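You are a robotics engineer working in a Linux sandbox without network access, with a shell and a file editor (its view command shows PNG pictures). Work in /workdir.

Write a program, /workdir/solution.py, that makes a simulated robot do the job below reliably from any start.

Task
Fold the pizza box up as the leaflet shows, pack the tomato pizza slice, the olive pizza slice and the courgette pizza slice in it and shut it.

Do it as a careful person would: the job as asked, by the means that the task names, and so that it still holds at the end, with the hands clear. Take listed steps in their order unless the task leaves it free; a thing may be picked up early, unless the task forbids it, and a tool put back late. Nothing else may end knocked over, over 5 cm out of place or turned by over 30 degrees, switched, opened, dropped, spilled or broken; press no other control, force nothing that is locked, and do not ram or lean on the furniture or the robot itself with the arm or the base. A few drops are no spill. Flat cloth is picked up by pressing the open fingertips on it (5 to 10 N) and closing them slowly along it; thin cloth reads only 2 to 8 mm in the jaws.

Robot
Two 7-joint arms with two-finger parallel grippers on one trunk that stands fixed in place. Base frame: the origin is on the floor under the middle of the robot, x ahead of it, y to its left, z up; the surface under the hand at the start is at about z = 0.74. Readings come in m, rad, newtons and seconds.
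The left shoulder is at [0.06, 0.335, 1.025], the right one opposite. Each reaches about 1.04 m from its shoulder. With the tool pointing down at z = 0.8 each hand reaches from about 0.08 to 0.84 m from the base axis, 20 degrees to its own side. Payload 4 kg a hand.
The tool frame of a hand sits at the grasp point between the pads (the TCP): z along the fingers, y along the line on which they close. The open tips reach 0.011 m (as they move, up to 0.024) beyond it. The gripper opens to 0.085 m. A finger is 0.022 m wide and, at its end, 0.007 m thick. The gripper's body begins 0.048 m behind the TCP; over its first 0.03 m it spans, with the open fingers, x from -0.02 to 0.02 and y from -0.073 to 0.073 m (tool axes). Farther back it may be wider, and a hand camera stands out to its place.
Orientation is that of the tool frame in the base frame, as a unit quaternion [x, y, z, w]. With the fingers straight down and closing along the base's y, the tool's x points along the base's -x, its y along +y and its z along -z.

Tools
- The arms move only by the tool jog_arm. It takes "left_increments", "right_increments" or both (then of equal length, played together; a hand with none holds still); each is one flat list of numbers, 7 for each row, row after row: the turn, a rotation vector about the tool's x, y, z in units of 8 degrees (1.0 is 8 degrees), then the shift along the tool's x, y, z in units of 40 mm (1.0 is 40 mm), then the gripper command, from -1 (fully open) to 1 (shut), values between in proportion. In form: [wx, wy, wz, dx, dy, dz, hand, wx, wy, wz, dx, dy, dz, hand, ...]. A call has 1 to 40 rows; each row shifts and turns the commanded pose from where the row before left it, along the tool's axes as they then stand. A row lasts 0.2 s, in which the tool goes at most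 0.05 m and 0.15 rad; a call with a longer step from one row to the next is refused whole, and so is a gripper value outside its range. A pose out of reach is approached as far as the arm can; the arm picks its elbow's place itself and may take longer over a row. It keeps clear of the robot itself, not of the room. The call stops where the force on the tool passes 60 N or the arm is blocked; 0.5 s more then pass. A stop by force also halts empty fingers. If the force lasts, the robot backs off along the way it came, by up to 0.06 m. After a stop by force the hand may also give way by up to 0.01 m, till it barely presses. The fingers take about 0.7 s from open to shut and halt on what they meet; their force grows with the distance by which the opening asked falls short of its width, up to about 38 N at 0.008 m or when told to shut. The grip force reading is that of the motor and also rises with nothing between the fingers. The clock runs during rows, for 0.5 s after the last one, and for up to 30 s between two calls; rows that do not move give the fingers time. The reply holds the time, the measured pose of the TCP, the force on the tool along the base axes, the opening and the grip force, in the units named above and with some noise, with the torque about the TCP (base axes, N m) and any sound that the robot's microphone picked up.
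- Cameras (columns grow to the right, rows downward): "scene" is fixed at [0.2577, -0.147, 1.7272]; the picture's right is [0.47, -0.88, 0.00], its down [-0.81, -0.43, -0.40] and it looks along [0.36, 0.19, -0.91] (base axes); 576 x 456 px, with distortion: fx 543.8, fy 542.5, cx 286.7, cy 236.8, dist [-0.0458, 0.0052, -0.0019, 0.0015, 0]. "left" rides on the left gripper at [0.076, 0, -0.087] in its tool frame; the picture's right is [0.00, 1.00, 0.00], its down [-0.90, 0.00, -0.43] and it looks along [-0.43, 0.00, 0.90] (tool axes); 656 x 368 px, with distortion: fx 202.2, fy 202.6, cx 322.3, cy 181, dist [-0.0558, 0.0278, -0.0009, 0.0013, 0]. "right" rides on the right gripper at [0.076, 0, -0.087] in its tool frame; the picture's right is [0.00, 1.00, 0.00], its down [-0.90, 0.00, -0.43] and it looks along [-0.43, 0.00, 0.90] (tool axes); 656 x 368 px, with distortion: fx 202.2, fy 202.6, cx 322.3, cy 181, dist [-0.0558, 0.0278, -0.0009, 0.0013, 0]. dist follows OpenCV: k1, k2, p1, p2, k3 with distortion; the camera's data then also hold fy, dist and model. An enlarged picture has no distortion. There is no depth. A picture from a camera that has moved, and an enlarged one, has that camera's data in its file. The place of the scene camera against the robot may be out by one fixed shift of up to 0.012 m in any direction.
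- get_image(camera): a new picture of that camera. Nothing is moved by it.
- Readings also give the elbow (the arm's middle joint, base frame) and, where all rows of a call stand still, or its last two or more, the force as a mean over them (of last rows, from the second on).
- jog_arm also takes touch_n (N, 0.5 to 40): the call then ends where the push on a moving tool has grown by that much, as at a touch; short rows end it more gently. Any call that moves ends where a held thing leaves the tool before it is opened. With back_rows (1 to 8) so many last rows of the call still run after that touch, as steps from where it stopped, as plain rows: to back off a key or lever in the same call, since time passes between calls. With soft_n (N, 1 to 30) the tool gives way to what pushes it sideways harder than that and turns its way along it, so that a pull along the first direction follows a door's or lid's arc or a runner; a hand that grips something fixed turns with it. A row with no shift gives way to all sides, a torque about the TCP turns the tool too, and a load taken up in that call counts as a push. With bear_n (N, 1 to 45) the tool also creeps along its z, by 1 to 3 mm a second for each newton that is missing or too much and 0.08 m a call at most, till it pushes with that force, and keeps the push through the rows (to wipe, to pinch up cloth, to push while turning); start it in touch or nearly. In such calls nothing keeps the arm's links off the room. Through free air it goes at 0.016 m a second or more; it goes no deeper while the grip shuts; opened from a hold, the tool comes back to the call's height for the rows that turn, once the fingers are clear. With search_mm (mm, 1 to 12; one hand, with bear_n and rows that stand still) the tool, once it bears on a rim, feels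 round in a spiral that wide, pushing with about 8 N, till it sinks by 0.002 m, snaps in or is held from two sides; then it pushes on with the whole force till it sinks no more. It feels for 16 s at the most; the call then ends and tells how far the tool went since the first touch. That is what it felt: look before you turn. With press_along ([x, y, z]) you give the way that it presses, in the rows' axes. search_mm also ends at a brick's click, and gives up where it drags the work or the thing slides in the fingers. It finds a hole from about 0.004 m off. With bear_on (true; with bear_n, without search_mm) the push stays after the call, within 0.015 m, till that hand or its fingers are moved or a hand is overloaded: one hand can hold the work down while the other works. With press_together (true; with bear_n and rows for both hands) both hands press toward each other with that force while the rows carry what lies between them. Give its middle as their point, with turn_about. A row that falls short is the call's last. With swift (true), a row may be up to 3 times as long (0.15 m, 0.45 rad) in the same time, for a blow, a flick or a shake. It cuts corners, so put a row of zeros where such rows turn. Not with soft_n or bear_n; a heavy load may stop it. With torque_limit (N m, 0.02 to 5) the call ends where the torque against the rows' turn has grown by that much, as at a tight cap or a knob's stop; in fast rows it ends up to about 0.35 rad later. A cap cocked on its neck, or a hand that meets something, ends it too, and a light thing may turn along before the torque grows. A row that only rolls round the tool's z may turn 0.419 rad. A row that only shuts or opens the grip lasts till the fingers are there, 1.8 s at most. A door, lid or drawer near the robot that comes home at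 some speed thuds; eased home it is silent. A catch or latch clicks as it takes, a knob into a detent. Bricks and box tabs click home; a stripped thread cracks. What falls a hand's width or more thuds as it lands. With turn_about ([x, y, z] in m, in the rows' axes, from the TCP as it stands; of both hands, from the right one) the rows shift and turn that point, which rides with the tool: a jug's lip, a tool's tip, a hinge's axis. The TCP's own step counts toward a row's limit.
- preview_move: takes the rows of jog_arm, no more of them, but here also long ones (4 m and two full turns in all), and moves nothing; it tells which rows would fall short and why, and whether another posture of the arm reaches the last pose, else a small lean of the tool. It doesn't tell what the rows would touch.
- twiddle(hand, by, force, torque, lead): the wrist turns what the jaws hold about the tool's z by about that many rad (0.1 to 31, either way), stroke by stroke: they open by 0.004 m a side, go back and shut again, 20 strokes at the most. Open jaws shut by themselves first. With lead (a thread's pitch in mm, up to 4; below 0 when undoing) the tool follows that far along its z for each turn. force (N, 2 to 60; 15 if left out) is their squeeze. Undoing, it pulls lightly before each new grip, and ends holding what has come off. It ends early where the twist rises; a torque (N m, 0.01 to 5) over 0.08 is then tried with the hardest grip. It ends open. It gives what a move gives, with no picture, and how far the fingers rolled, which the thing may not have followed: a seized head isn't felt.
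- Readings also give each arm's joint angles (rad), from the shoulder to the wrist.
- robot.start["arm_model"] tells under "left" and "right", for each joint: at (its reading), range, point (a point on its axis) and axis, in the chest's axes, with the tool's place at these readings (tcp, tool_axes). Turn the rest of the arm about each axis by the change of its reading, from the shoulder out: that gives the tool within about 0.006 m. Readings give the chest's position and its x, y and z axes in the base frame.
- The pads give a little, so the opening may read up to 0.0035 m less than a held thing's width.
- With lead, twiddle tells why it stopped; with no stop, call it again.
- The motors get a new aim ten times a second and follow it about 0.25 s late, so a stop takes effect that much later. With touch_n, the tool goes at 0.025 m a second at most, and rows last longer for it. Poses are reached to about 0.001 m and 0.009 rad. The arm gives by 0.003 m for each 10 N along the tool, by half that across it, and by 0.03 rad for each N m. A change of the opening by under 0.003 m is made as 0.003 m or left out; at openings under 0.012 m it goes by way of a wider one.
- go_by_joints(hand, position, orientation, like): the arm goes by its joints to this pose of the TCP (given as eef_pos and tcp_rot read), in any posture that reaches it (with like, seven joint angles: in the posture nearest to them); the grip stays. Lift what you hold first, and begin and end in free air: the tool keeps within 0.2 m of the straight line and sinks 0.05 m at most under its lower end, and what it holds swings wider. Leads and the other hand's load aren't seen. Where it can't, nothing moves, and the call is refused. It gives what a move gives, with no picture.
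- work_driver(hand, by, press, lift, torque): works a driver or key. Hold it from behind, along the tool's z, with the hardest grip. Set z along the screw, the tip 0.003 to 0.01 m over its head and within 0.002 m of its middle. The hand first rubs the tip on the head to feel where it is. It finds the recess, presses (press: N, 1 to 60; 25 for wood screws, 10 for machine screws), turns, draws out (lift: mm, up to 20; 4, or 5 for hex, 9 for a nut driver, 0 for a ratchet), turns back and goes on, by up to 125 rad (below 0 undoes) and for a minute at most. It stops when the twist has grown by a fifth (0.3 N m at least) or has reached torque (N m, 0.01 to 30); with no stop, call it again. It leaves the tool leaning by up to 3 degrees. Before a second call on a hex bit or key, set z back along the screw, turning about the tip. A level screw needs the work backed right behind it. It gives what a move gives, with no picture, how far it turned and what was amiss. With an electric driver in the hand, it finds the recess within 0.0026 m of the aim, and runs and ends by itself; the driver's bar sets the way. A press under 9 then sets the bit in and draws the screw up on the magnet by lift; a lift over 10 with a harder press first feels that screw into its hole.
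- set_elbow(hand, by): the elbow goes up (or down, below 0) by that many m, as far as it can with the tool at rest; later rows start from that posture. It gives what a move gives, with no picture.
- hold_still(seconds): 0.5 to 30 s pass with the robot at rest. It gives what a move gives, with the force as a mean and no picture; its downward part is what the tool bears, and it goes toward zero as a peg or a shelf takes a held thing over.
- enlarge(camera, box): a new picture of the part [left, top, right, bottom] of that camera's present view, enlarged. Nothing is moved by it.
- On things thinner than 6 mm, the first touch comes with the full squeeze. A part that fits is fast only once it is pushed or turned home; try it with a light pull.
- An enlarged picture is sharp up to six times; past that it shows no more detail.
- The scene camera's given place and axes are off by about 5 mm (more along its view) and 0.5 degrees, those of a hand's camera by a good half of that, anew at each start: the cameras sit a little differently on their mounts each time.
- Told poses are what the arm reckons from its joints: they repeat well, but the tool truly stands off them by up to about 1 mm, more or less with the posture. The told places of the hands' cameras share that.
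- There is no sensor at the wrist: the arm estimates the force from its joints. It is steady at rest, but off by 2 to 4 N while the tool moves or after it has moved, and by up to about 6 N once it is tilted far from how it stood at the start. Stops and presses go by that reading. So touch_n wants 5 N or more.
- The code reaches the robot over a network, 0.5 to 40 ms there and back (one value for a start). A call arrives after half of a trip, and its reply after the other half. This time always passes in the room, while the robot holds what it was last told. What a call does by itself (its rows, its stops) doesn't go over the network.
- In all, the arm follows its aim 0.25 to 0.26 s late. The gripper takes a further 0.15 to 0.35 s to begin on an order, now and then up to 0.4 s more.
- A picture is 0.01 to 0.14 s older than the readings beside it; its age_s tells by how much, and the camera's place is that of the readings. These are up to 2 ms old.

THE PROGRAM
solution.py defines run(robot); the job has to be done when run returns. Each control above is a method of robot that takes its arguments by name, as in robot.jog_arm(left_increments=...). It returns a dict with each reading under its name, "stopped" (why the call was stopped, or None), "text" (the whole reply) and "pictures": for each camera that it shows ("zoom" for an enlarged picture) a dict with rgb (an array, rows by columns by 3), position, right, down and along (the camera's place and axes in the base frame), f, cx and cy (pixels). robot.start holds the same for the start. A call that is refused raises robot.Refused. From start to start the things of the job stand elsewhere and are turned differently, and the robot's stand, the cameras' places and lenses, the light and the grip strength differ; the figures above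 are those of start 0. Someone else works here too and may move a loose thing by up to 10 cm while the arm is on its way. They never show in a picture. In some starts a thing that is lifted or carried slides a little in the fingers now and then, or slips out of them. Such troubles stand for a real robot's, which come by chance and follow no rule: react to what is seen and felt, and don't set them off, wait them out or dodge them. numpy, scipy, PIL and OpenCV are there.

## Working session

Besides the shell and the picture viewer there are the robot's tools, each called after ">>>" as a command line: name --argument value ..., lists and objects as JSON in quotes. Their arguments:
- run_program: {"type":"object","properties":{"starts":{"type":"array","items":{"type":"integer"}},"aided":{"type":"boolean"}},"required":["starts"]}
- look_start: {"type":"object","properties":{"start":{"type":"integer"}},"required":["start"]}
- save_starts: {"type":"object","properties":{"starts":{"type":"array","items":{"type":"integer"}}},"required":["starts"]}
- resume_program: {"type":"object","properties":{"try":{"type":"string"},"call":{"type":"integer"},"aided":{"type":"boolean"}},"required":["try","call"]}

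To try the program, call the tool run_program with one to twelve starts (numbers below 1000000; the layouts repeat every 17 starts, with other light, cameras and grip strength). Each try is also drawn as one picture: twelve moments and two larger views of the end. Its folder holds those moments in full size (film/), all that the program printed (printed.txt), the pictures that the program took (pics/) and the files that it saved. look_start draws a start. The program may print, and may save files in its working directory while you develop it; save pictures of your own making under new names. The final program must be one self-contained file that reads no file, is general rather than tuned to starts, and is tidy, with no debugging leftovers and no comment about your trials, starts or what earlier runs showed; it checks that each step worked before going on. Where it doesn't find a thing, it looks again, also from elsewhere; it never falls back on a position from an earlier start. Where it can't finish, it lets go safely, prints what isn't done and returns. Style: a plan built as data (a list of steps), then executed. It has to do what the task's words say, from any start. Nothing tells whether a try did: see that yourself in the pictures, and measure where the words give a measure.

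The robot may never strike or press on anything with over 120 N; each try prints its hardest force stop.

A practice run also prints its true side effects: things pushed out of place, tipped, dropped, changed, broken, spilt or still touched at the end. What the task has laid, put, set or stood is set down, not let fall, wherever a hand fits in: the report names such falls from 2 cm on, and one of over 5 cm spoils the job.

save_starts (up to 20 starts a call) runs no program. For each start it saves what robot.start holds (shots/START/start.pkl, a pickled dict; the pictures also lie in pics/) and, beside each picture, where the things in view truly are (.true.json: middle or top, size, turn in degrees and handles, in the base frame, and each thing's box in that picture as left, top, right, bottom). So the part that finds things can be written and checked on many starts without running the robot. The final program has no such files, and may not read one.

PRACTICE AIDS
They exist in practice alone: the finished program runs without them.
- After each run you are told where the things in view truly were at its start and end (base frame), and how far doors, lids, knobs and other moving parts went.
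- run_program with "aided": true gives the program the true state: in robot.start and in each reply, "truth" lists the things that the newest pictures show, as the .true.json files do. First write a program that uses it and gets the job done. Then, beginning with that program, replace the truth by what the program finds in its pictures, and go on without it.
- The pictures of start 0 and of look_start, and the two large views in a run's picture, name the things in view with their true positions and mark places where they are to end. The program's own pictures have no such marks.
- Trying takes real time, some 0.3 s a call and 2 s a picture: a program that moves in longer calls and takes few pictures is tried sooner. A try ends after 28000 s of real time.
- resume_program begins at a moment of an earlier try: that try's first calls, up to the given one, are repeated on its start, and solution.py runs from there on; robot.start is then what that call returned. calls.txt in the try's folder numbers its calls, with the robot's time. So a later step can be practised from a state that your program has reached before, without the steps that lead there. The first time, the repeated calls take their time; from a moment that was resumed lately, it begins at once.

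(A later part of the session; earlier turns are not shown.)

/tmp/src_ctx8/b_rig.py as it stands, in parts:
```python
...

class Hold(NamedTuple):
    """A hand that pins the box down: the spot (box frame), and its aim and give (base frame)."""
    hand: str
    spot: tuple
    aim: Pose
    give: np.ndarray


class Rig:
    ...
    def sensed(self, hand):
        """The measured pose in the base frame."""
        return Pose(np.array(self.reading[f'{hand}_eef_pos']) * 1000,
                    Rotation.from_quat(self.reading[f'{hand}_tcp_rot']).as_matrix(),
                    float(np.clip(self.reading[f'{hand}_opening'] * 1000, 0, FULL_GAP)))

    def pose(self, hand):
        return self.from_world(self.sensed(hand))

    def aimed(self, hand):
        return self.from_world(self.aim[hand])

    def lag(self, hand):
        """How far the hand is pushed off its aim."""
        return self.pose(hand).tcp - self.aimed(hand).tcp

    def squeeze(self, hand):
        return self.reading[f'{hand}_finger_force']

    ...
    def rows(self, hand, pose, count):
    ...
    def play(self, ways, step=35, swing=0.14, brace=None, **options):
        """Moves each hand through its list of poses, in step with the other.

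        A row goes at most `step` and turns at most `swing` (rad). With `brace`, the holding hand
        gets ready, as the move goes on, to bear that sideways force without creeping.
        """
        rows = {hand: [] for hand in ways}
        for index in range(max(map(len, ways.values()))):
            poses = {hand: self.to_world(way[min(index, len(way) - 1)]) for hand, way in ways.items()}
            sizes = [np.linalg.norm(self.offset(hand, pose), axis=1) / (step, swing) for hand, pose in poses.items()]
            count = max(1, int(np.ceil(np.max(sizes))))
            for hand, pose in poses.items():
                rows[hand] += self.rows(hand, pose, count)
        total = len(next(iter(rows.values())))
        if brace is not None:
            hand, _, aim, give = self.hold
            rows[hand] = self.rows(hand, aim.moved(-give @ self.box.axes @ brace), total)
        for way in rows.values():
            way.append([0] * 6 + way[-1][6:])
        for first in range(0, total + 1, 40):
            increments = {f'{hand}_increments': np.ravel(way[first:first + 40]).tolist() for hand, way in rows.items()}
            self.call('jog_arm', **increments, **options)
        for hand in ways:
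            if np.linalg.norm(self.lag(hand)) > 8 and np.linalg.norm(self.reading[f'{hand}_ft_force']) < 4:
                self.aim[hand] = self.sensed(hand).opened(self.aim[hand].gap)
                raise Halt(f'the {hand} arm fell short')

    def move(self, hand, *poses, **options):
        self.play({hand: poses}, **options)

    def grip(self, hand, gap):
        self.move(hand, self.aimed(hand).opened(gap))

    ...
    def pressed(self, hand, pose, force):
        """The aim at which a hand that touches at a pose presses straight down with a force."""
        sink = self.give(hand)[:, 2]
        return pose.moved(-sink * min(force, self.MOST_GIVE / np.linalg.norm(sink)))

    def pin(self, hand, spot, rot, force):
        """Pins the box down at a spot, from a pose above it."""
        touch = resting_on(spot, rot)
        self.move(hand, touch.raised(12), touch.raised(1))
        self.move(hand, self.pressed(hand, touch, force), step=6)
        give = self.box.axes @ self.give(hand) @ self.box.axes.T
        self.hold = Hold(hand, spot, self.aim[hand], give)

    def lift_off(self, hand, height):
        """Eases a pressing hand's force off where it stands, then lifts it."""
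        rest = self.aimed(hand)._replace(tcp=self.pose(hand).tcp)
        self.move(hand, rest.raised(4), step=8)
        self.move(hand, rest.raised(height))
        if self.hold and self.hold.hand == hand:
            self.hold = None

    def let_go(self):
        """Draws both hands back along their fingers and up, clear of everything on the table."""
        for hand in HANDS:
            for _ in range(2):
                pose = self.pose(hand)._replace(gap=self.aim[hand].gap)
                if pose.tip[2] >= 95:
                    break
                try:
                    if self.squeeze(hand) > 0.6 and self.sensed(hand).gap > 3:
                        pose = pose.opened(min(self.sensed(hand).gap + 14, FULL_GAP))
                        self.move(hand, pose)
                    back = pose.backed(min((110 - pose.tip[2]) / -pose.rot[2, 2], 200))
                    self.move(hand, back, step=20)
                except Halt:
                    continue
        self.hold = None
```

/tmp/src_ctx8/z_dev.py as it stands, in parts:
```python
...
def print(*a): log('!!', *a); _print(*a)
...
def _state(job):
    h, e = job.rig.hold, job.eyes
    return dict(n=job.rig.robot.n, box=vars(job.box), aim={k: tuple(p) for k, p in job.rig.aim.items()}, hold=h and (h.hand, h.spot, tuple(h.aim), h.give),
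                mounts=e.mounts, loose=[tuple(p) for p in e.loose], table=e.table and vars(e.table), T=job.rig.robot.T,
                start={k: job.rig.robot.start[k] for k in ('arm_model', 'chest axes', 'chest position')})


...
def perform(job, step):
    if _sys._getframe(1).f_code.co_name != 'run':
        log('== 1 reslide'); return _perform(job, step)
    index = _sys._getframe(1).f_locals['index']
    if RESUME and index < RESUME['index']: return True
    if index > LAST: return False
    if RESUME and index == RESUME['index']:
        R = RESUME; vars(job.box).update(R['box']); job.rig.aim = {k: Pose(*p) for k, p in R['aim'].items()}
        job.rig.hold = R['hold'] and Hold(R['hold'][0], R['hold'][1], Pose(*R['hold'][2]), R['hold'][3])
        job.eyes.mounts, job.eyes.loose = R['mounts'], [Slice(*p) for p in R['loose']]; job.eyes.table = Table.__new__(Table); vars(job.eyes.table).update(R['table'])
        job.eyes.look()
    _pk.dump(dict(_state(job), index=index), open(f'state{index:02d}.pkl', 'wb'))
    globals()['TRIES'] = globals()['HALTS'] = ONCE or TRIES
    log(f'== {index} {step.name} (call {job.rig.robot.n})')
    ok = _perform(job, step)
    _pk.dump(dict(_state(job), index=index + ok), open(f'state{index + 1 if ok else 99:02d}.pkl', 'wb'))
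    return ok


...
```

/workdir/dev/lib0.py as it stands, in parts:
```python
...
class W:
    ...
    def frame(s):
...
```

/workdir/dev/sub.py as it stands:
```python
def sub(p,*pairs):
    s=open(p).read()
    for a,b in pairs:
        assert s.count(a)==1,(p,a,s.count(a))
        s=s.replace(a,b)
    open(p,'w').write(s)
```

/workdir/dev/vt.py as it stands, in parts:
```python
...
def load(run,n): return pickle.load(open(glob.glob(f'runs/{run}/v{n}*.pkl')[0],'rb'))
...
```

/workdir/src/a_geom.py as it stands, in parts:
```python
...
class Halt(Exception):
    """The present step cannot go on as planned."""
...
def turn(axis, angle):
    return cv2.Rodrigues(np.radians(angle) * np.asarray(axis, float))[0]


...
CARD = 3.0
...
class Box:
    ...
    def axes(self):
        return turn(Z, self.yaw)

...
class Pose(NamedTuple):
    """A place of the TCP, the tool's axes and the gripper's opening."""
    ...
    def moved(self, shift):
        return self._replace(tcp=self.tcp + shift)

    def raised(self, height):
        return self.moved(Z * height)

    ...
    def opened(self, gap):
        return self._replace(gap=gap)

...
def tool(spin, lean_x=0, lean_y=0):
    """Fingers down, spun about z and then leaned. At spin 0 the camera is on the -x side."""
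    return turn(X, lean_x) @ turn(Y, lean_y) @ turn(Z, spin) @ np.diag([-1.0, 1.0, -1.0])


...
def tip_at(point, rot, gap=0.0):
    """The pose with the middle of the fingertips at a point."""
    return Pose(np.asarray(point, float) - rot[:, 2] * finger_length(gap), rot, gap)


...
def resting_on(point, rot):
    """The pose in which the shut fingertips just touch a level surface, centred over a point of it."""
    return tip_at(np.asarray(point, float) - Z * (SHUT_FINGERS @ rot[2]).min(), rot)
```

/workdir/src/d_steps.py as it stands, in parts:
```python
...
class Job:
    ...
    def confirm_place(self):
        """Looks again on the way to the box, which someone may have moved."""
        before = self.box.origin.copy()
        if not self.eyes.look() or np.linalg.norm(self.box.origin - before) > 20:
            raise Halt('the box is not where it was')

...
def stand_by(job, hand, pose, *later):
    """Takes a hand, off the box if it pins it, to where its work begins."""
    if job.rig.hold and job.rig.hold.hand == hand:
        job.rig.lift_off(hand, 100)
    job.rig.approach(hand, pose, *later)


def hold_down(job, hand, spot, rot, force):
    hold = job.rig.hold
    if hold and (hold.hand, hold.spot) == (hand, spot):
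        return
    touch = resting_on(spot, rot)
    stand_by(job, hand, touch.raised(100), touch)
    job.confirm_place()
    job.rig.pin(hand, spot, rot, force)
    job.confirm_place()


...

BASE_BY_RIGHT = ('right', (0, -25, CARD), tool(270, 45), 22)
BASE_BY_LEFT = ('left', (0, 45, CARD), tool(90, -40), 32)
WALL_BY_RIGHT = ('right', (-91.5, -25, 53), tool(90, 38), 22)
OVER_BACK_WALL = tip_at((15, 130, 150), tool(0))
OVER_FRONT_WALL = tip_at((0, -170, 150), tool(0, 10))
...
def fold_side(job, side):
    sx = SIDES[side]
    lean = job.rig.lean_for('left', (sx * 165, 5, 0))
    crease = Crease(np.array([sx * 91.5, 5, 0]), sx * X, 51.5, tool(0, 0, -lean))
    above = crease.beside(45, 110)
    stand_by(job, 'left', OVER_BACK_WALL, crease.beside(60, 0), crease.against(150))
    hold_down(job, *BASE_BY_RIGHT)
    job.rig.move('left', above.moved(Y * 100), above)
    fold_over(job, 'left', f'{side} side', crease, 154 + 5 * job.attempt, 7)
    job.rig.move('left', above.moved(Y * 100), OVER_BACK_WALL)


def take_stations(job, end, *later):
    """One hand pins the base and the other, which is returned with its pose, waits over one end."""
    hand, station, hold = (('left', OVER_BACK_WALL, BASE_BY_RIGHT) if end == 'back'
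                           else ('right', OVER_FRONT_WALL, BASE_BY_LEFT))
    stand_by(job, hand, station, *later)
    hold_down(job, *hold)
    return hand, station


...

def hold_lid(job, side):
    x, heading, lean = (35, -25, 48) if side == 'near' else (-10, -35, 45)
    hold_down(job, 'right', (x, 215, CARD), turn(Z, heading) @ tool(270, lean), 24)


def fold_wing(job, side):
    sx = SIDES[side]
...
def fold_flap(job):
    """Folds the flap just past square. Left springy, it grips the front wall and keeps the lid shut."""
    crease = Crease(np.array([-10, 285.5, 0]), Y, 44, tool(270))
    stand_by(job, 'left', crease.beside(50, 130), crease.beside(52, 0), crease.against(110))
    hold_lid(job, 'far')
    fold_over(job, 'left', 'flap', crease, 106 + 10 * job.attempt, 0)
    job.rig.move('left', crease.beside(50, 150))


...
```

```bash
cd /workdir; cat src/c1_map.py; cat dev/mock.py; cat dev/build.py; cat dev/sum.sh
```

```text
# ---------------------------------------------------------------- pictures

CARD_WARMTH = 0.21  # log(red / green) of card, over that of the table
DARK = 45
# Cameras flatten what is bright, which would make card look grey there. This table of levels undoes that.
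LEVELS = np.float32(np.interp(range(256), [0, 160, 190, 215, 235, 247, 255], [4, 164, 196, 229, 260, 283, 303]))
HAND_HULL = np.array([(x, sy * y, z) for sy in (1, -1) for x, y, z in (
    (14, 18, 27), (-14, 18, 27), (22, 66, -45), (-22, 66, -45), (102, 22, -82), (102, 22, -128),
    (-64, 20, -82), (45, 45, -260), (-45, 45, -260))], float)


class View:
    """A picture and the camera that took it. `mount` corrects the camera's told place and axes."""

    def __init__(self, picture, mount):
        self.picture, self.mount = picture, mount
        self.rgb = LEVELS[picture['rgb']]
        self.clear = np.ones(self.rgb.shape[:2], np.float32)
        red, green, _ = cv2.split(cv2.blur(self.rgb, (5, 5))[::3, ::3])
        warmth = np.log(red / green)[green > DARK]
        self.bare = np.median(warmth[warmth < np.percentile(warmth, 4) + 0.08])

    def hide_hands(self, gap, other):
        """Masks the fingers of the camera's own hand, and the other hand."""
        wide = gap / 215
        half = [(max(wide - 0.12, 0), 0.68), (max(wide - 0.12, 0), 0.06), (0.1 + wide, 0.06), (0.18 + wide, 0.25),
                (0.4 + wide, 0.3), (1.5 + wide, 1.0)]
        fingers = np.array(mirrored(half)) * self.picture['f'] + (self.picture['cx'], self.picture['cy'])
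        cv2.fillPoly(self.clear, [np.int32(fingers)], 0)
        hull = HAND_HULL + Y * np.sign(HAND_HULL) * (HAND_HULL[:, 2:] > 0) * other.gap / 2
        points = np.linspace(hull[:, None], hull, 8).reshape(-1, 3) @ other.rot.T + other.tcp
        pixels = self.project(points)
        pixels = pixels[np.abs(pixels).max(1) < 2000]
        if len(pixels) > 2:
            cv2.fillConvexPoly(self.clear, cv2.convexHull(np.int32(pixels)), 0)
        return self

    def camera(self):
        axes = np.array([self.picture[way] for way in ('right', 'down', 'along')]).T
        return (np.array(self.picture['position']) * 1000 + axes @ self.mount[:3],
                axes @ cv2.Rodrigues(self.mount[3:] / 300)[0])

    def project(self, points):
        """The pixels of points; far outside the picture for those that the camera cannot see."""
        position, axes = self.camera()
        x, y, z = np.moveaxis((points - position) @ axes, -1, 0)
        x, y, picture = x / np.maximum(z, 1), y / np.maximum(z, 1), self.picture
        k1, k2, p1, p2, k3 = picture.get('dist', [0] * 5)
        r2 = np.minimum(x * x + y * y, 6)
        radial = 1 + r2 * (k1 + r2 * (k2 + r2 * k3))
        u = picture['f'] * (x * radial + 2 * p1 * x * y + p2 * (r2 + 2 * x * x)) + picture['cx']
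        v = picture.get('fy', picture['f']) * (y * radial + p1 * (r2 + 2 * y * y) + 2 * p2 * x * y) + picture['cy']
        return np.where((z > 1)[..., None], np.stack([u, v], -1), -1e4)

    def sample(self, pixels):
        """The colours at a 2D array of pixels, and whether each of them is in plain view."""
        pixels = pixels.astype(np.float32)
        return (cv2.remap(self.rgb, pixels, None, cv2.INTER_LINEAR, borderMode=cv2.BORDER_REPLICATE),
                cv2.remap(self.clear, pixels, None, cv2.INTER_LINEAR) > 0.99)

    def cardness(self, colours):
        """0 for the colour of the bare table and 1 for that of card, in light and in shade."""
        return (np.log(colours[..., 0] / colours[..., 1]) - self.bare) / CARD_WARMTH

    def cast(self, points):
        """Where points are seen against the table."""
        position = self.camera()[0]
        drop = np.maximum(position[2] - points[..., 2:], 40)
        return position + (points - position) * (position[2] - TABLE) / drop


CELL = 4.0
MAP_CORNER = np.array([240.0, -700.0, TABLE])
MAP_POINTS = MAP_CORNER + CELL * np.dstack([*np.mgrid[:200, :370], np.zeros((200, 370))])


def cells(points):
    """The (column, row) in the table's map of points."""
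    return np.round((points - MAP_CORNER)[..., 1::-1] / CELL).astype(np.int32)


def warmth_map(view):
    """The table from above, as a view shows it: 0 where it is bare, 1 on card, NaN where it is not seen."""
    colours, clear = view.sample(view.project(MAP_POINTS))
    seen = cv2.erode(np.uint8(clear & (colours[..., 1] > DARK)), np.ones((3, 3))) > 0
    return np.where(seen, cv2.blur(view.cardness(colours), (2, 2)), np.nan).astype(np.float32)


def silhouette(box, view):
    """The cells of the table's map that the box covers in a view."""
    mask = np.zeros(MAP_POINTS.shape[:2], np.uint8)
    for outline in box.outlines():
        cv2.fillPoly(mask, [cells(view.cast(outline))], 1)
    return mask


def search_box(box, views, turns):
    """Matches the box's silhouette all over the table. Gives the best match's score and its box."""
    maps = [np.nan_to_num(np.clip(warmth_map(view), 0, 1) * 2 - 1) for view in views]
    best = (-np.inf, box)
    for yaw in turns:
        trial, score, reach = box.varied(yaw=yaw), 0, 100
        column, row = cells(trial.origin)
        for view, cardness in zip(views, maps):
            inside = np.zeros((2 * reach + 1,) * 2, np.float32)
            for outline in trial.outlines():
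                cv2.fillPoly(inside, [cells(view.cast(outline)) - (column, row) + reach], 1)
            rim = cv2.dilate(inside, np.ones((11, 11))) - inside
            score += cv2.filter2D(cardness, -1, inside / inside.sum() - rim / rim.sum(), borderType=cv2.BORDER_CONSTANT)
        _, top, _, (column, row) = cv2.minMaxLoc(score / len(views) / 2)
        if top > best[0]:
            best = (top, trial.varied(shift=(MAP_POINTS[row, column] - trial.origin)[:2]))
    return best


def beyond(value, low, high):
    return np.maximum(0, np.maximum(low - value, value - high))


class Table:
    """Where the table is free, where its near edge runs, and so where the box is best worked on."""

    RIM = 12  # the table's edge is trimmed with wood
    # What the card and the fingers sweep over (left, right, front, back), until and after the front is locked.
    ROOM = {False: [(-110, 195, -150, 150), (-100, 100, -225, -150), (-65, 50, -250, -225), (-110, 150, 150, 345)],
            True: [(-100, 115, -135, 150), (-110, 195, 150, 290), (-100, 100, 290, 380)]}

    def __init__(self, box, views):
        bare = np.zeros(MAP_POINTS.shape[:2], bool)
        for view in views:
            bare |= cv2.morphologyEx(np.uint8(warmth_map(view) < 0.3), cv2.MORPH_OPEN, np.ones((3, 3))) > 0
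        covered = cv2.dilate(silhouette(box, views[0]), np.ones((7, 7))) > 0
        _, labels = cv2.connectedComponents(np.uint8(bare & ~covered), connectivity=4)
        around = labels[(cv2.dilate(np.uint8(covered), np.ones((7, 7))) > 0) & (labels > 0)]
        counts = np.bincount(around, minlength=2)
        bare = np.isin(labels, np.flatnonzero(counts > 0.1 * counts.max()))
        middle = cells(box.origin)[0]
        nearest = [column.argmax() for column in bare.T[max(middle - 90, 0):middle + 110] if column.any()]
        self.edge = MAP_CORNER[0] + CELL * np.percentile(nearest, 30) - self.RIM
        self.taken = np.float32(~bare & ~covered & (MAP_POINTS[..., 0] > self.edge + 30))

    def misfit(self, yaw, locked):
        """For each cell of the map, how badly it suits the box at a yaw."""
        reach = 100
        room = np.zeros((2 * reach + 1,) * 2, np.float32)
        for left, right, front, back in self.ROOM[locked]:
            corners = np.array([(left, front, 0), (right, front, 0), (right, back, 0), (left, back, 0)])
            cv2.fillPoly(room, [cells(corners @ turn(Z, yaw).T + MAP_CORNER) + reach], 1)
        x, y, _ = np.moveaxis(MAP_POINTS, -1, 0)
        ledge = x + (turn(Z, yaw) @ ((-130.5, 222, 0) if locked else (-143, 5, 0)))[0] - self.edge
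        return (cv2.filter2D(self.taken, -1, room) * CELL ** 2 / 30
                + 3 * beyond(x, self.edge + 105, np.inf) + beyond(x, 505, 545)
                + 0.3 * beyond(y, *((80, 150) if locked else (130, 170))) + 3 * beyond(yaw, -1, 3)
                + np.clip(5 * (15 - abs(ledge - 4)), 0, 25))  # a finger needs table beside the near edge, or none

    def best_place(self, box):
        """The best origin and yaw, and how much worse the box lies now."""
        places = []
        for yaw in range(-11, 14, 3):
            misfit = cv2.blur(self.misfit(yaw, box.locked), (3, 3))
            misfit += 0.01 * np.linalg.norm(MAP_POINTS - box.origin, axis=2)
            least, _, (column, row), _ = cv2.minMaxLoc(misfit)
            places.append((least, yaw, MAP_POINTS[row, column]))
        least, yaw, origin = min(places, key=lambda place: place[0])
        column, row = np.clip(cells(box.origin), 0, np.array(self.taken.shape[::-1]) - 1)
        return origin.copy(), yaw, self.misfit(wrapped(box.yaw), box.locked)[row, column] - least
"""kinematic mock: runs the whole plan without physics; flags joint limits"""
exec(open('/workdir/dev/vt.py').read())
import json
class Refused(Exception): pass
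class Mock:
    Refused=Refused
    def __init__(s,n):
        s.start=pickle.load(open(f'shots/{n}/start.pkl','rb')); s.r={k:v for k,v in s.start.items()}; s.r['stopped']=None
        s.arms={h:Arm(s.start,h) for h in HANDS}; s.q={h:s.arms[h].home.copy() for h in HANDS}; s.p={h:sensed(s.start,h) for h in HANDS}
        d=json.load(open(glob.glob(f'shots/{n}/pics/*scene.true.json')[0])); d=d if isinstance(d,list) else d['things']; s.T={t['name']:t for t in d}
        s.slices={k:Slice(np.array(s.T[k+' pizza slice']['centre'])*1000-10*Z,s.T[k+' pizza slice']['yaw'],{o:float(o==k) for o in SLOTS}) for k in SLOTS}
        s.held=None; s.worst={}; s.t=0; s.n=0
    def note(s,h,ok):
        a=s.arms[h]; m=np.minimum(s.q[h]-a.low,a.high-s.q[h]); v=m.min() if ok else -9
        key=(STEP[0],h[0].upper())
        if v<s.worst.get(key,(.1,))[0]: s.worst[key]=(round(v,2),m.argmin()+1)
    def reply(s):
        s.n+=1
        for h in HANDS:
            p=s.p[h]; gap=p.gap; f=0
            if h=='right':
                if gap>41 and s.held:
                    k=s.held; s.slices[k]=s.slices[k]._replace(centre=p.tip-4.5*Z,yaw=np.degrees(np.arctan2(p.rot[1,1],p.rot[0,1]))+90); s.held=None
                near=[k for k,c in s.slices.items() if np.linalg.norm(c.centre-p.tip)<12]
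                if 20<gap<40 and near and not s.held: s.held=near[0]
                if s.held: gap,f=38,4
            fake=4*Z if sys._getframe(5).f_code.co_name=='lift_edge' and h in s.moving else 0
            s.r.update({f'{h}_eef_pos':(p.tcp+fake)/1000,f'{h}_tcp_rot':Rotation.from_matrix(p.rot).as_quat(),f'{h}_opening':gap/1000,f'{h}_finger_force':f,f'{h}_joint angles':s.q[h]})
        s.r['heard']='click, click'
        return dict(s.r)
    def jog_arm(s,**k):
        s.moving=[h for h in HANDS if f'{h}_increments' in k]
        for h in s.moving:
            rows=np.reshape(k[f'{h}_increments'],(-1,7)); assert len(rows)<=40
            for r in rows:
                assert np.linalg.norm(r[:3])*np.radians(8)<=.15 and np.linalg.norm(r[3:6])*40<=50 and abs(r[6])<=1,r
                p=s.p[h]; s.p[h]=Pose(p.tcp+p.rot@r[3:6]*40,p.rot@cv2.Rodrigues(np.radians(r[:3]*8))[0],(1-r[6])/2*85)
                q=s.arms[h].inverse(s.q[h],s.p[h])
                if q is not None: s.q[h]=q
                s.note(h,q is not None)
        return s.reply()
    def go_by_joints(s,hand,position,orientation,like):
        s.moving=[]; s.p[hand]=Pose(np.array(position)*1000,Rotation.from_quat(orientation).as_matrix(),s.p[hand].gap); s.q[hand]=np.array(like); s.note(hand,True); return s.reply()
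    def hold_still(s,seconds): s.moving=[]; return s.reply()
STEP=[0]
RealEyes=Eyes
class Eyes(RealEyes):
    def view(s,hand): return None
    def note_grip(s): pass
    def still_lies(s,c,h): return True
    def slip(s):
        assert s.robot.held; return 0.0
    def find_blank(s):
        t=s.robot.T['pizza box']; s.box.origin[:2]=np.array(t['centre'][:2])*1000; s.box.yaw=t['yaw']
        return [View(s.robot.start['pictures'][h],np.zeros(6)) for h in ('left','right','scene')]
    def calibrate(s,far,views):
        s.table=Table.__new__(Table); s.table.edge=400; s.table.taken=np.zeros(MAP_POINTS.shape[:2],np.float32); s.loose=list(s.robot.slices.values())
    def look(s,bends=None):
        s.box.angle.update(bends or {}); s.latest=[None,None]
        if STEP[0]==20 and bends is not None:
            for k,x in (('tomato',55),('olive',-55)): s.robot.slices[k]=s.robot.slices[k]._replace(centre=s.box.to_world((x,2,3)))
        return True
def find_slices(view,box): return list(M.slices.values())
_perform=perform
def perform(job,step):
    STEP[0]=sys._getframe(1).f_locals.get('index',STEP[0]); return _perform(job,step)
_hov=hover_over_slice
def hover_over_slice(job,kind):
    t=time.time(); c,g=_hov(job,kind); print(f'   {g.heading:.0f} {g.leans} {time.time()-t:.1f}s',end=''); return c,g
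for n in map(int,sys.argv[1:]):
    M=Mock(n); run(M); print(n,M.n,'calls',' '.join(f'{a}{b}:{v[0]}(q{v[1]})' for (a,b),v in M.worst.items()),flush=True)
"""build.py aided|watch|final [last=N] [from=RUN:STEP] [zoom=0]"""
import sys,glob,pickle,base64,zlib,os
os.chdir('/workdir')
mode=sys.argv[1]; o=dict(a.split('=') for a in sys.argv[2:])
parts=[open(f).read().rstrip('\n') for f in sorted(glob.glob('src/[a-d]*.py'))]
s='\n\n\n'.join(parts)+'\n'
if mode!='final':
    s+=f"\nMODE={mode!r}; LAST={o.get('last',99)}; ZOOM={o.get('zoom',1)}; ONCE={o.get('once',0)}; SPLIT={ {k[:-1]:int(k[-1]) for k in o.get('split','').split(',') if k} }; RESUME=None\n"
    if 'from' in o:
        r,i=o['from'].split(':'); d=glob.glob(f'runs/{r}*')[0]; b=open(f'{d}/state{int(i):02d}.pkl','rb').read()
        s+=f"import pickle,zlib,base64\nRESUME=pickle.loads(zlib.decompress(base64.b64decode({base64.b64encode(zlib.compress(b))!r})))\n"
        print('resume',os.path.basename(d),'call',pickle.loads(b)['n'])
    s+=open('src/z_dev.py').read()
open('solution.py','w').write(s); compile(s,'solution.py','exec')
# sum.sh RUNGLOB : short summary
cd /workdir; for d in runs/$1*; do echo "#### $d"; python3 - $d <<'P'
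import sys,re
L=open(sys.argv[1]+'/log.txt').read().split('\n'); o=''; lo=9; err=[0,0,0]
for l in L:
    if l.startswith('=='): o+=' ['+l.split()[1]+']'
    elif l.startswith('!!') or 'Error' in l: o+='\n'+l[:170]+'\n'
    elif l.startswith('CALIB'): o+=l[:l.index('{')][:140]+'\n'
    elif ' LOOK' in l:
        if 'LOST' in l: o+=' LOST'
        else:
            lo=min(lo,float(re.search(r'\d+:(\S+) moved',l)[1])); m=[float(x) for x in re.search(r'moved (\S+)',l)[1].split(',')]
            if max(map(abs,m))>8: o+=' mv%.0f,%.0f,%.0f'%tuple(m)
            e=re.search(r'ERR (\S+)',l)
            if e: err=[max(a,abs(float(b))) for a,b in zip(err,e[1].split(','))]
            o+=''.join(' %s=%.0f'%(a,float(b)) for a,b in re.findall(r'(\w+)=([-\d.]+)\(',l) if not(a.endswith('e') and float(b)<0)) or '.'
    elif 'HEARD' in l: o+=' '+re.search(r'HEARD ([^|]*)',l)[1].strip()
    elif l.startswith('  LOW'): o+=' L'+l.split()[1][1:]
    elif 'HELD' in l: w=l.split(); o+=' H'+w[1][1:]+('' if abs(int(w[-2]))<3 else '/'+w[-2])
print(o,'\nmin share',lo,'max err',err)
P
done
```

```bash
cd /workdir; cp -r src /tmp/src_ctx9; cat > /tmp/p1.py <<'E'
exec(open('dev/sub.py').read())
sub('src/b_rig.py',
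('''class Hold(NamedTuple):
    """A hand that pins the box down: the spot (box frame), and its aim and give (base frame)."""
    hand: str
    spot: tuple
    aim: Pose
''','''class Pin(NamedTuple):
    """A way to hold the box down. With a `gap`, the fingers come open and shut on the card before they press."""
    hand: str
    touch: Pose
    force: float
    gap: float = 0.0


class Hold(NamedTuple):
    """The pin that is in place, with its hand's aim and give in the base frame."""
    pin: Pin
    aim: Pose
'''),
('''            hand, _, aim, give = self.hold
            rows[hand] = self.rows(hand, aim.moved(-give @ self.box.axes @ brace), total)
''','''            pin, aim, give = self.hold
            rows[pin.hand] = self.rows(pin.hand, aim.moved(-give @ self.box.axes @ brace), total)
'''),
('''    def pin(self, hand, spot, rot, force):
        """Pins the box down at a spot, from a pose above it."""
        touch = resting_on(spot, rot)
        self.move(hand, touch.raised(12), touch.raised(1))
        self.move(hand, self.pressed(hand, touch, force), step=6)
        give = self.box.axes @ self.give(hand) @ self.box.axes.T
        self.hold = Hold(hand, spot, self.aim[hand], give)

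    def lift_off(self, hand, height):
        """Eases a pressing hand's force off where it stands, then lifts it."""
        rest = self.aimed(hand)._replace(tcp=self.pose(hand).tcp)
        self.move(hand, rest.raised(4), step=8)
        self.move(hand, rest.raised(height))
        if self.hold and self.hold.hand == hand:
            self.hold = None
''','''    def pin(self, pin):
        """Pins the box down, from a pose above the spot."""
        hand, touch, force, gap = pin
        self.move(hand, touch.opened(gap).raised(12), touch.opened(gap).raised(1))
        if gap:
            self.move(hand, touch.raised(1))
        self.move(hand, self.pressed(hand, touch, force), step=6)
        self.hold = Hold(pin, self.aim[hand], self.box.axes @ self.give(hand) @ self.box.axes.T)

    def holds(self, pin):
        """Whether a pin is in place: its hand is at its spot on the box and bears on it."""
        return (self.hold is not None and self.hold.pin is pin and self.lag(pin.hand)[2] > 3
                and np.linalg.norm(self.pose(pin.hand).tcp - pin.touch.tcp) < 20)

    def unpin(self):
        pin, self.hold = self.hold.pin, None
        self.lift_off(pin.hand, 100, pin.gap)

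    def lift_off(self, hand, height, gap=0.0):
        """Eases a pressing hand's force off where it stands, opens it to a gap, then lifts it."""
        rest = self.aimed(hand)._replace(tcp=self.pose(hand).tcp)
        if gap:
            self.move(hand, rest, step=8)
            self.grip(hand, gap)
        self.move(hand, rest.opened(gap).raised(4), step=8)
        self.move(hand, rest.opened(gap).raised(height))
'''),
('''                    if self.squeeze(hand) > 0.6 and self.sensed(hand).gap > 3:
''','''                    if self.squeeze(hand) > 0.6:
'''))
sub('src/d_steps.py',
('''    if job.rig.hold and job.rig.hold.hand == hand:
        job.rig.lift_off(hand, 100)
''','''    if job.rig.hold and job.rig.hold.pin.hand == hand:
        job.rig.unpin()
'''),
('''def hold_down(job, hand, spot, rot, force):
    hold = job.rig.hold
    if hold and (hold.hand, hold.spot) == (hand, spot):
        return
    touch = resting_on(spot, rot)
    stand_by(job, hand, touch.raised(100), touch)
    job.confirm_place()
    job.rig.pin(hand, spot, rot, force)
    job.confirm_place()
''','''def hold_down(job, pin):
    if job.rig.holds(pin):
        return
    stand_by(job, pin.hand, pin.touch.opened(pin.gap).raised(100 + pin.gap / 2), pin.touch)
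    job.confirm_place()
    job.rig.pin(pin)
    job.confirm_place()
    if not job.rig.holds(pin):
        raise Halt(f'the {pin.hand} hand has no hold on the box')
'''),
('''BASE_BY_RIGHT = ('right', (0, -25, CARD), tool(270, 45), 22)
BASE_BY_LEFT = ('left', (0, 45, CARD), tool(90, -40), 32)
WALL_BY_RIGHT = ('right', (-91.5, -25, 53), tool(90, 38), 22)
''','''BASE_BY_RIGHT = Pin('right', resting_on((0, -25, CARD), tool(270, 45)), 22)
BASE_BY_LEFT = Pin('left', resting_on((0, 45, CARD), tool(90, -40)), 32)
WALL_BY_RIGHT = Pin('right', tip_at((-91.5, -15, 36), tool(90, 38)), 18, 40)
LID_BY_RIGHT = {'near': Pin('right', resting_on((35, 215, CARD), turn(Z, -25) @ tool(270, 48)), 24),
                'far': Pin('right', resting_on((-10, 215, CARD), turn(Z, -35) @ tool(270, 45)), 24)}
'''),
('''    hand, station, hold = (('left', OVER_BACK_WALL, BASE_BY_RIGHT) if end == 'back'
                           else ('right', OVER_FRONT_WALL, BASE_BY_LEFT))
    stand_by(job, hand, station, *later)
    hold_down(job, *hold)
''','''    hand, station, pin = (('left', OVER_BACK_WALL, BASE_BY_RIGHT) if end == 'back'
                          else ('right', OVER_FRONT_WALL, BASE_BY_LEFT))
    stand_by(job, hand, station, *later)
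    hold_down(job, pin)
'''),
('''def hold_lid(job, side):
    x, heading, lean = (35, -25, 48) if side == 'near' else (-10, -35, 45)
    hold_down(job, 'right', (x, 215, CARD), turn(Z, heading) @ tool(270, lean), 24)


''',''),
("    hold_lid(job, side)\n","    hold_down(job, LID_BY_RIGHT[side])\n"),
("    hold_lid(job, 'far')\n","    hold_down(job, LID_BY_RIGHT['far'])\n"))
s=open('src/d_steps.py').read().replace('hold_down(job, *','hold_down(job, '); open('src/d_steps.py','w').write(s)
sub('src/z_dev.py',
("hold=h and (h.hand, h.spot, tuple(h.aim), h.give),","hold=h and (h.pin.hand, tuple(h.pin.touch.tip), tuple(h.aim), h.give),"),
("job.rig.hold = R['hold'] and Hold(R['hold'][0], R['hold'][1], Pose(*R['hold'][2]), R['hold'][3])",
 "job.rig.hold = R['hold'] and Hold(min((BASE_BY_RIGHT, BASE_BY_LEFT, WALL_BY_RIGHT, *LID_BY_RIGHT.values()), key=lambda p: np.linalg.norm(p.touch.tip - R['hold'][1])), Pose(*R['hold'][2]), R['hold'][3])"))
E
python3 /tmp/p1.py; cat dev/sub.py; python3 - <<'E'
# how do existing pins fare against the new check?
import pickle,glob,numpy as np
for d in sorted(glob.glob('/workdir/runs/068*')):
    D={}
    f=open(d+'/data.pkl','rb')
    while True:
        try: n,w,r,aim,now=pickle.load(f)
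        except EOFError: break
        D[n]=(r,aim)
    o=[]
    for s in sorted(glob.glob(d+'/state*.pkl')):
        S=pickle.load(open(s,'rb'))
        if not S['hold']: continue
        n=max(k for k in D if k<=S['n']); r,aim=D[n]; h=S['hold'][0]
        from scipy.spatial.transform import Rotation as R
        tcp=np.array(r[h+'_eef_pos'])*1000; rot=R.from_quat(r[h+'_tcp_rot']).as_matrix(); tip=tcp+rot[:,2]*24.2
        b=S['box']; A=R.from_euler('z',b['yaw'],degrees=True).as_matrix(); p=(tip-b['origin'])@A
        o.append(f"{S['index']}:{np.linalg.norm(p[:2]-S['hold'][1][:2]):.0f}/{tcp[2]-S['aim'][h][0][2]:.0f}")
    print(d[-4:],*o)
E
```

```text
def sub(p,*pairs):
    s=open(p).read()
    for a,b in pairs:
        assert s.count(a)==1,(p,a,s.count(a))
        s=s.replace(a,b)
    open(p,'w').write(s)
2006 3:1/14 4:0/14 5:0/14 6:0/14 7:0/14 8:0/14 9:1/14 10:1/14 11:1/14 12:1/14 15:1/23 16:1/23 17:1/23 18:2/12
2007 3:2/16 4:1/16 5:1/16 6:1/16 7:1/15 8:1/15 9:1/15 10:1/15 11:1/15 12:1/15 15:0/26 16:1/26 17:2/26 18:2/14
2008 3:1/14 4:1/14 5:1/14 6:1/14 7:1/13 8:1/13 9:1/13 10:1/13 11:1/13 12:1/13 15:1/20 16:1/20 17:1/20 18:6/5
2009 3:1/18 4:1/18 5:1/18 6:1/18 7:0/14 8:1/14 9:1/14 10:1/14 11:1/14 12:0/14 15:0/24 16:0/25 17:0/25 18:7/7
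2010 3:1/15 4:1/15 5:1/15 6:0/15 7:0/14 8:0/14 9:1/14 10:1/14 11:1/14 12:1/14 15:1/24 16:0/24 17:0/24 18:87/0
2011 3:2/17 4:2/17 5:2/17 6:2/17 7:1/16 8:1/16 9:0/16 10:1/16 11:1/16 12:1/16 15:0/25 16:1/24 17:1/24 18:1/13
2012 3:1/16 4:1/16 5:1/16 6:1/16 7:1/14 8:0/15 9:0/14 10:0/14 11:0/14 12:1/15 15:0/25 16:1/24 17:1/24 18:1/13
2013 3:2/17 4:2/17 5:2/17 6:2/17 7:0/14 8:0/14 9:1/14 10:1/14 11:1/14 12:1/14 15:0/24 16:1/25 17:1/25 18:2/13
2014 3:1/16 4:1/16 5:1/16 6:1/16 7:0/15 8:0/15 9:1/15 10:0/15 11:0/15 12:1/15 15:1/24 16:1/25 17:1/25 18:1/13
2015 3:1/17 4:1/17 5:1/17 6:0/17 7:0/15 8:0/15 9:0/15 10:0/15 11:0/15 12:1/15 15:1/24 16:1/25 17:1/25 18:1/13
2016 3:1/14 4:1/14 5:1/14 6:0/14 7:1/13 8:0/13 9:0/13 10:0/13 11:0/13 12:1/14 15:1/22 16:0/23 17:0/23 18:1/12
2017 3:1/16 4:1/16 5:2/16 6:1/16 7:0/14 8:0/14 9:1/14 10:1/14 11:1/14 12:1/14 15:1/24 16:0/24 17:1/24 18:6/6
```

```bash
cd /workdir; python3 dev/mock.py 0 4 11; python3 dev/build.py watch from=068_start2010:17 last=18
```

```text
fold the near side up: the right hand has no hold on the box
fold the far side up: the right hand has no hold on the box
fold the far back ear in: the right hand has no hold on the box
fold the near back ear in: the right hand has no hold on the box
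fold the near front ear in: the left hand has no hold on the box
fold the far front ear in: the left hand has no hold on the box
crease the inner wall: the left hand has no hold on the box
fold the front wall up, roll the inner wall over and lock it: the left hand has no hold on the box
fold the near wing up: the right hand has no hold on the box
fold the far wing up: the right hand has no hold on the box
fold the flap up: the right hand has no hold on the box
lift the lid off the table: the right hand has no hold on the box
fold the back wall up: the right hand has no hold on the box
   82 (10, 0) 0.2s   76 (10, 0) 0.3s   76 (10, 0) 0.2s0 210 calls 
fold the near side up: the right hand has no hold on the box
fold the far side up: the right hand has no hold on the box
fold the far back ear in: the right hand has no hold on the box
fold the near back ear in: the right hand has no hold on the box
fold the near front ear in: the left hand has no hold on the box
fold the far front ear in: the left hand has no hold on the box
crease the inner wall: the left hand has no hold on the box
fold the front wall up, roll the inner wall over and lock it: the left hand has no hold on the box
fold the near wing up: the right hand has no hold on the box
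fold the far wing up: the right hand has no hold on the box
fold the flap up: the right hand has no hold on the box
lift the lid off the table: the right hand has no hold on the box
fold the back wall up: the right hand has no hold on the box
   40 (10, 0) 0.2s   34 (10, 0) 0.2s   33 (10, 0) 0.2s4 210 calls 
fold the near side up: the right hand has no hold on the box
fold the far side up: the right hand has no hold on the box
fold the far back ear in: the right hand has no hold on the box
fold the near back ear in: the right hand has no hold on the box
fold the near front ear in: the left hand has no hold on the box
fold the far front ear in: the left hand has no hold on the box
crease the inner wall: the left hand has no hold on the box
fold the front wall up, roll the inner wall over and lock it: the left hand has no hold on the box
fold the near wing up: the right hand has no hold on the box
fold the far wing up: the right hand has no hold on the box
fold the flap up: the right hand has no hold on the box
lift the lid off the table: the right hand has no hold on the box
fold the back wall up: the right hand has no hold on the box
   -65 (10, 0) 0.2s   -71 (10, 0) 0.2s   -71 (10, 0) 0.3s11 210 calls 
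resume 068_start2010 call 234
```

```bash
cd /workdir; sed -i 's/^STEP=\[0\]$/STEP=[0]; Rig.holds=lambda s,pin: s.hold is not None and s.hold.pin is pin/' dev/mock.py; python3 dev/mock.py 0 4 11
```

```text
   82 (10, 0) 0.3s   76 (10, 0) 0.3s   76 (10, 0) 0.3s0 251 calls 
   40 (10, 0) 0.2s   34 (10, 0) 0.2s   33 (10, 0) 0.2s4 251 calls 
   -65 (10, 0) 0.2s   -71 (10, 0) 0.2s   -71 (10, 0) 0.2s11 251 calls 
```

>>> resume_program --try "068_start2010" --call 234 --aided true

```text
start 2010: the program ran to its end; ended at 564 s after 34 calls; force stops 0; side effects: none; picture: runs/069_start2010/film.png
truly, at the start (base frame, m): pizza box middle [0.591, 0.157, 0.741], turned -9.0 degrees; tomato pizza slice middle [0.511, -0.263, 0.762], turned -49.0 degrees; pizza box inside top [0.591, 0.159, 0.743], turned -9.0 degrees; olive pizza slice middle [0.572, -0.216, 0.762], turned -55.0 degrees; courgette pizza slice middle [0.634, -0.168, 0.762], turned -56.0 degrees; pizza board middle [0.572, -0.216, 0.746], turned -53.0 degrees; pizza box left side middle [0.475, 0.176, 0.741], turned to 0.0 degrees (shut 90.0, open 0.0); pizza box left back ear middle [0.492, 0.281, 0.741], turned to 0.0 degrees (shut 90.0, open 0.0); pizza box back wall middle [0.608, 0.263, 0.741], turned to -0.0 degrees (shut 90.0, open 0.0); pizza box left front ear middle [0.458, 0.069, 0.741], turned to -0.0 degrees (shut 90.0, open 0.0); pizza box front wall middle [0.574, 0.051, 0.741], turned to -0.0 degrees (shut 90.0, open 0.0); pizza box left lid wing middle [0.519, 0.384, 0.741], turned to 0.0 degrees (shut 90.0, open 0.0); pizza box lid middle [0.624, 0.364, 0.741], turned to 0.0 degrees (shut 90.0, open 0.0); pizza box wall top middle [0.569, 0.023, 0.741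], turned to -0.0 degrees (shut 90.0, open 0.0); pizza box right side middle [0.706, 0.139, 0.741], turned to 0.0 degrees (shut 90.0, open 0.0); pizza box inner wall middle [0.565, -0.005, 0.741], turned to -0.0 degrees (shut 90.0, open 0.0)
truly, at the end (base frame, m): pizza box middle [0.519, 0.146, 0.741], turned 0.0 degrees; tomato pizza slice middle [0.511, -0.263, 0.762], turned -49.0 degrees; pizza box inside top [0.519, 0.148, 0.743], turned 0.0 degrees; olive pizza slice middle [0.572, -0.216, 0.762], turned -55.0 degrees; courgette pizza slice middle [0.634, -0.168, 0.762], turned -56.0 degrees; pizza box wall top middle [0.519, 0.068, 0.792], turned to 93.4 degrees (shut 90.0, open 0.0); pizza box lid flap middle [0.519, 0.333, 0.928], turned to 55.7 degrees (shut 90.0, open 0.0); pizza box inner wall middle [0.519, 0.071, 0.767], turned to 85.8 degrees (shut 90.0, open 0.0); pizza box front wall middle [0.519, 0.064, 0.767], turned to 89.5 degrees (shut 90.0, open 0.0); pizza box right front ear middle [0.581, 0.067, 0.767], turned to 89.6 degrees (shut 90.0, open 0.0); pizza box right side middle [0.61, 0.146, 0.767], turned to 90.5 degrees (shut 90.0, open 0.0); pizza box left side middle [0.427, 0.146, 0.767], turned to 90.1 degrees (shut 90.0, open 0.0); pizza box right back ear middle [0.582, 0.225, 0.767], turned to 89.1 degrees (shut 90.0, open 0.0); pizza box left back ear middle [0.456, 0.225, 0.767], turned to 88.6 degrees (shut 90.0, open 0.0); pizza box lid middle [0.519, 0.303, 0.843], turned to 15.6 degrees (shut 90.0, open 0.0); pizza box back wall middle [0.519, 0.246, 0.759], turned to 43.8 degrees (shut 90.0, open 0.0)
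truly, parts that move: pizza box left side turns from 90 (shut) to 0 (open) degrees: 0 at the start, 0 to 158.5 on the way, 90.1 at the end; pizza box left back ear turns from 90 (shut) to 0 (open) degrees: 0 at the start, -71 to 171.8 on the way, 88.6 at the end; pizza box back wall turns from 90 (shut) to 0 (open) degrees: -0 at the start, -0.2 to 90.4 on the way, 43.8 at the end; pizza box left front ear turns from 90 (shut) to 0 (open) degrees: -0 at the start, -71 to 169 on the way, 89.6 at the end; pizza box front wall turns from 90 (shut) to 0 (open) degrees: -0 at the start, -0 to 90.7 on the way, 89.5 at the end; pizza box left lid wing turns from 90 (shut) to 0 (open) degrees: 0 at the start, 0 to 157 on the way, 93 at the end; pizza box lid turns from 90 (shut) to 0 (open) degrees: 0 at the start, 0 to 39.2 on the way, 15.6 at the end; pizza box wall top turns from 90 (shut) to 0 (open) degrees: -0 at the start, -0 to 95 on the way, 93.4 at the end
Not done: pack the tomato slice; pack the olive slice; make room for the third slice; pack the courgette slice; shut the lid
```

```bash
cd /workdir; cut -c1-220 runs/069_start2010/log.txt; grep -n "MODE=" solution.py | cut -c1-100
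```

```text
236 LOOK  0.2s 320:0.77 moved -0.2,0.1,-0.1 ERR +0.5,-0.9,+0.4 fw+90 flp-2 nfe+88 fs+3 ffe+86
== 17 lift the lid off the table (call 236)
237 491s lift_lid:1422 go_b L | wt=94 iw=86 flp=55 ns=90 nw=93 nbe=88 fs=90 fag=93 fbe=89 @=520,147,0 tom=511,-263,762,-49,0 oli=572,-216,762,-55,0 cou=634,-168,762,-56,0
238 492s hold_down:1120 R | 
239 494s hold_down:1120 R e1,1,1 F-3,1,0 | 
240 502s hold_down:1120 go_b R | fw=90 nfe=90 ffe=90
241 503s hold_down:1120 R | 
243 LOOK  0.2s 660:0.74 moved -1.7,1.3,-0.6 ERR -1.3,+0.9,-0.4 flp-2 fs+3 ffe-3
244 505s hold_down:1122 R | 
245 507s hold_down:1122 R o3.0/25.3 | @=518,146,0
246 508s hold_down:1122 R e2,2,13 F-4,-1,19 o3.3/26.0 | @=518,146,-0
248 LOOK  0.2s 365:0.81 moved -1.5,0.1,-0.3 ERR -0.8,+1.4,-0.3 flp-2 fs+3 ffe-3
249 514s lift_lid:1424 L e1,1,1 F3,7,-3 | bw=10 l=39 flp=76
250 517s lift_lid:1426 L | bw=0 l=13 flp=55 @=519,146,-0
251 521s lift_lid:1427 L | wt=93
253 LOOK  1.0s 659:0.70 moved 1.6,0.1,0.3 l=14.9(42:0.40) ERR +0.6,+1.3,+0.2 flp-3 fs+3 ffe-3
== 18 fold the back wall up (call 253)
254 525s raise_bac:1433 go_b L | @=519,147,-0
255 527s raise_bac:1435 L | 
256 531s raise_bac:1436 L e1,2,-0 F4,8,0 | bw=9 l=36 flp=80 fag=92
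257 536s raise_bac:1438 L | bw=90 l=30 flp=56 nbe=90 fbe=90
258 543s raise_bac:1440 hold | l=29
259 546s raise_bac:1441 L | bw=44 l=16 nbe=89
260 551s raise_bac:1443 L | 
261 552s raise_bac:1444 R o3.0/25.5 | @=519,146,-0t1
262 554s raise_bac:1444 R | @=519,146,0
263 555s raise_bac:1444 R | 
264 556s raise_bac:1444 R | 
265 562s raise_bac:1444 go_b R | fbe=89
266 564s raise_bac:1444 R | 
268 LOOK  4.6s 680:0.74 moved 2.7,-1.9,0.4 bw=44.8(20:0.43) l=14.5(38:0.91) ERR +3.1,-0.1,+0.2 flp-3 fs+3 ffe-3
!! Not done: pack the tomato slice; pack the olive slice; make room for the third slice; pack the courgette slice; shut the lid
cpu 7
1820:MODE='watch'; LAST=18; ZOOM=1; ONCE=0; SPLIT={}; RESUME=None
```

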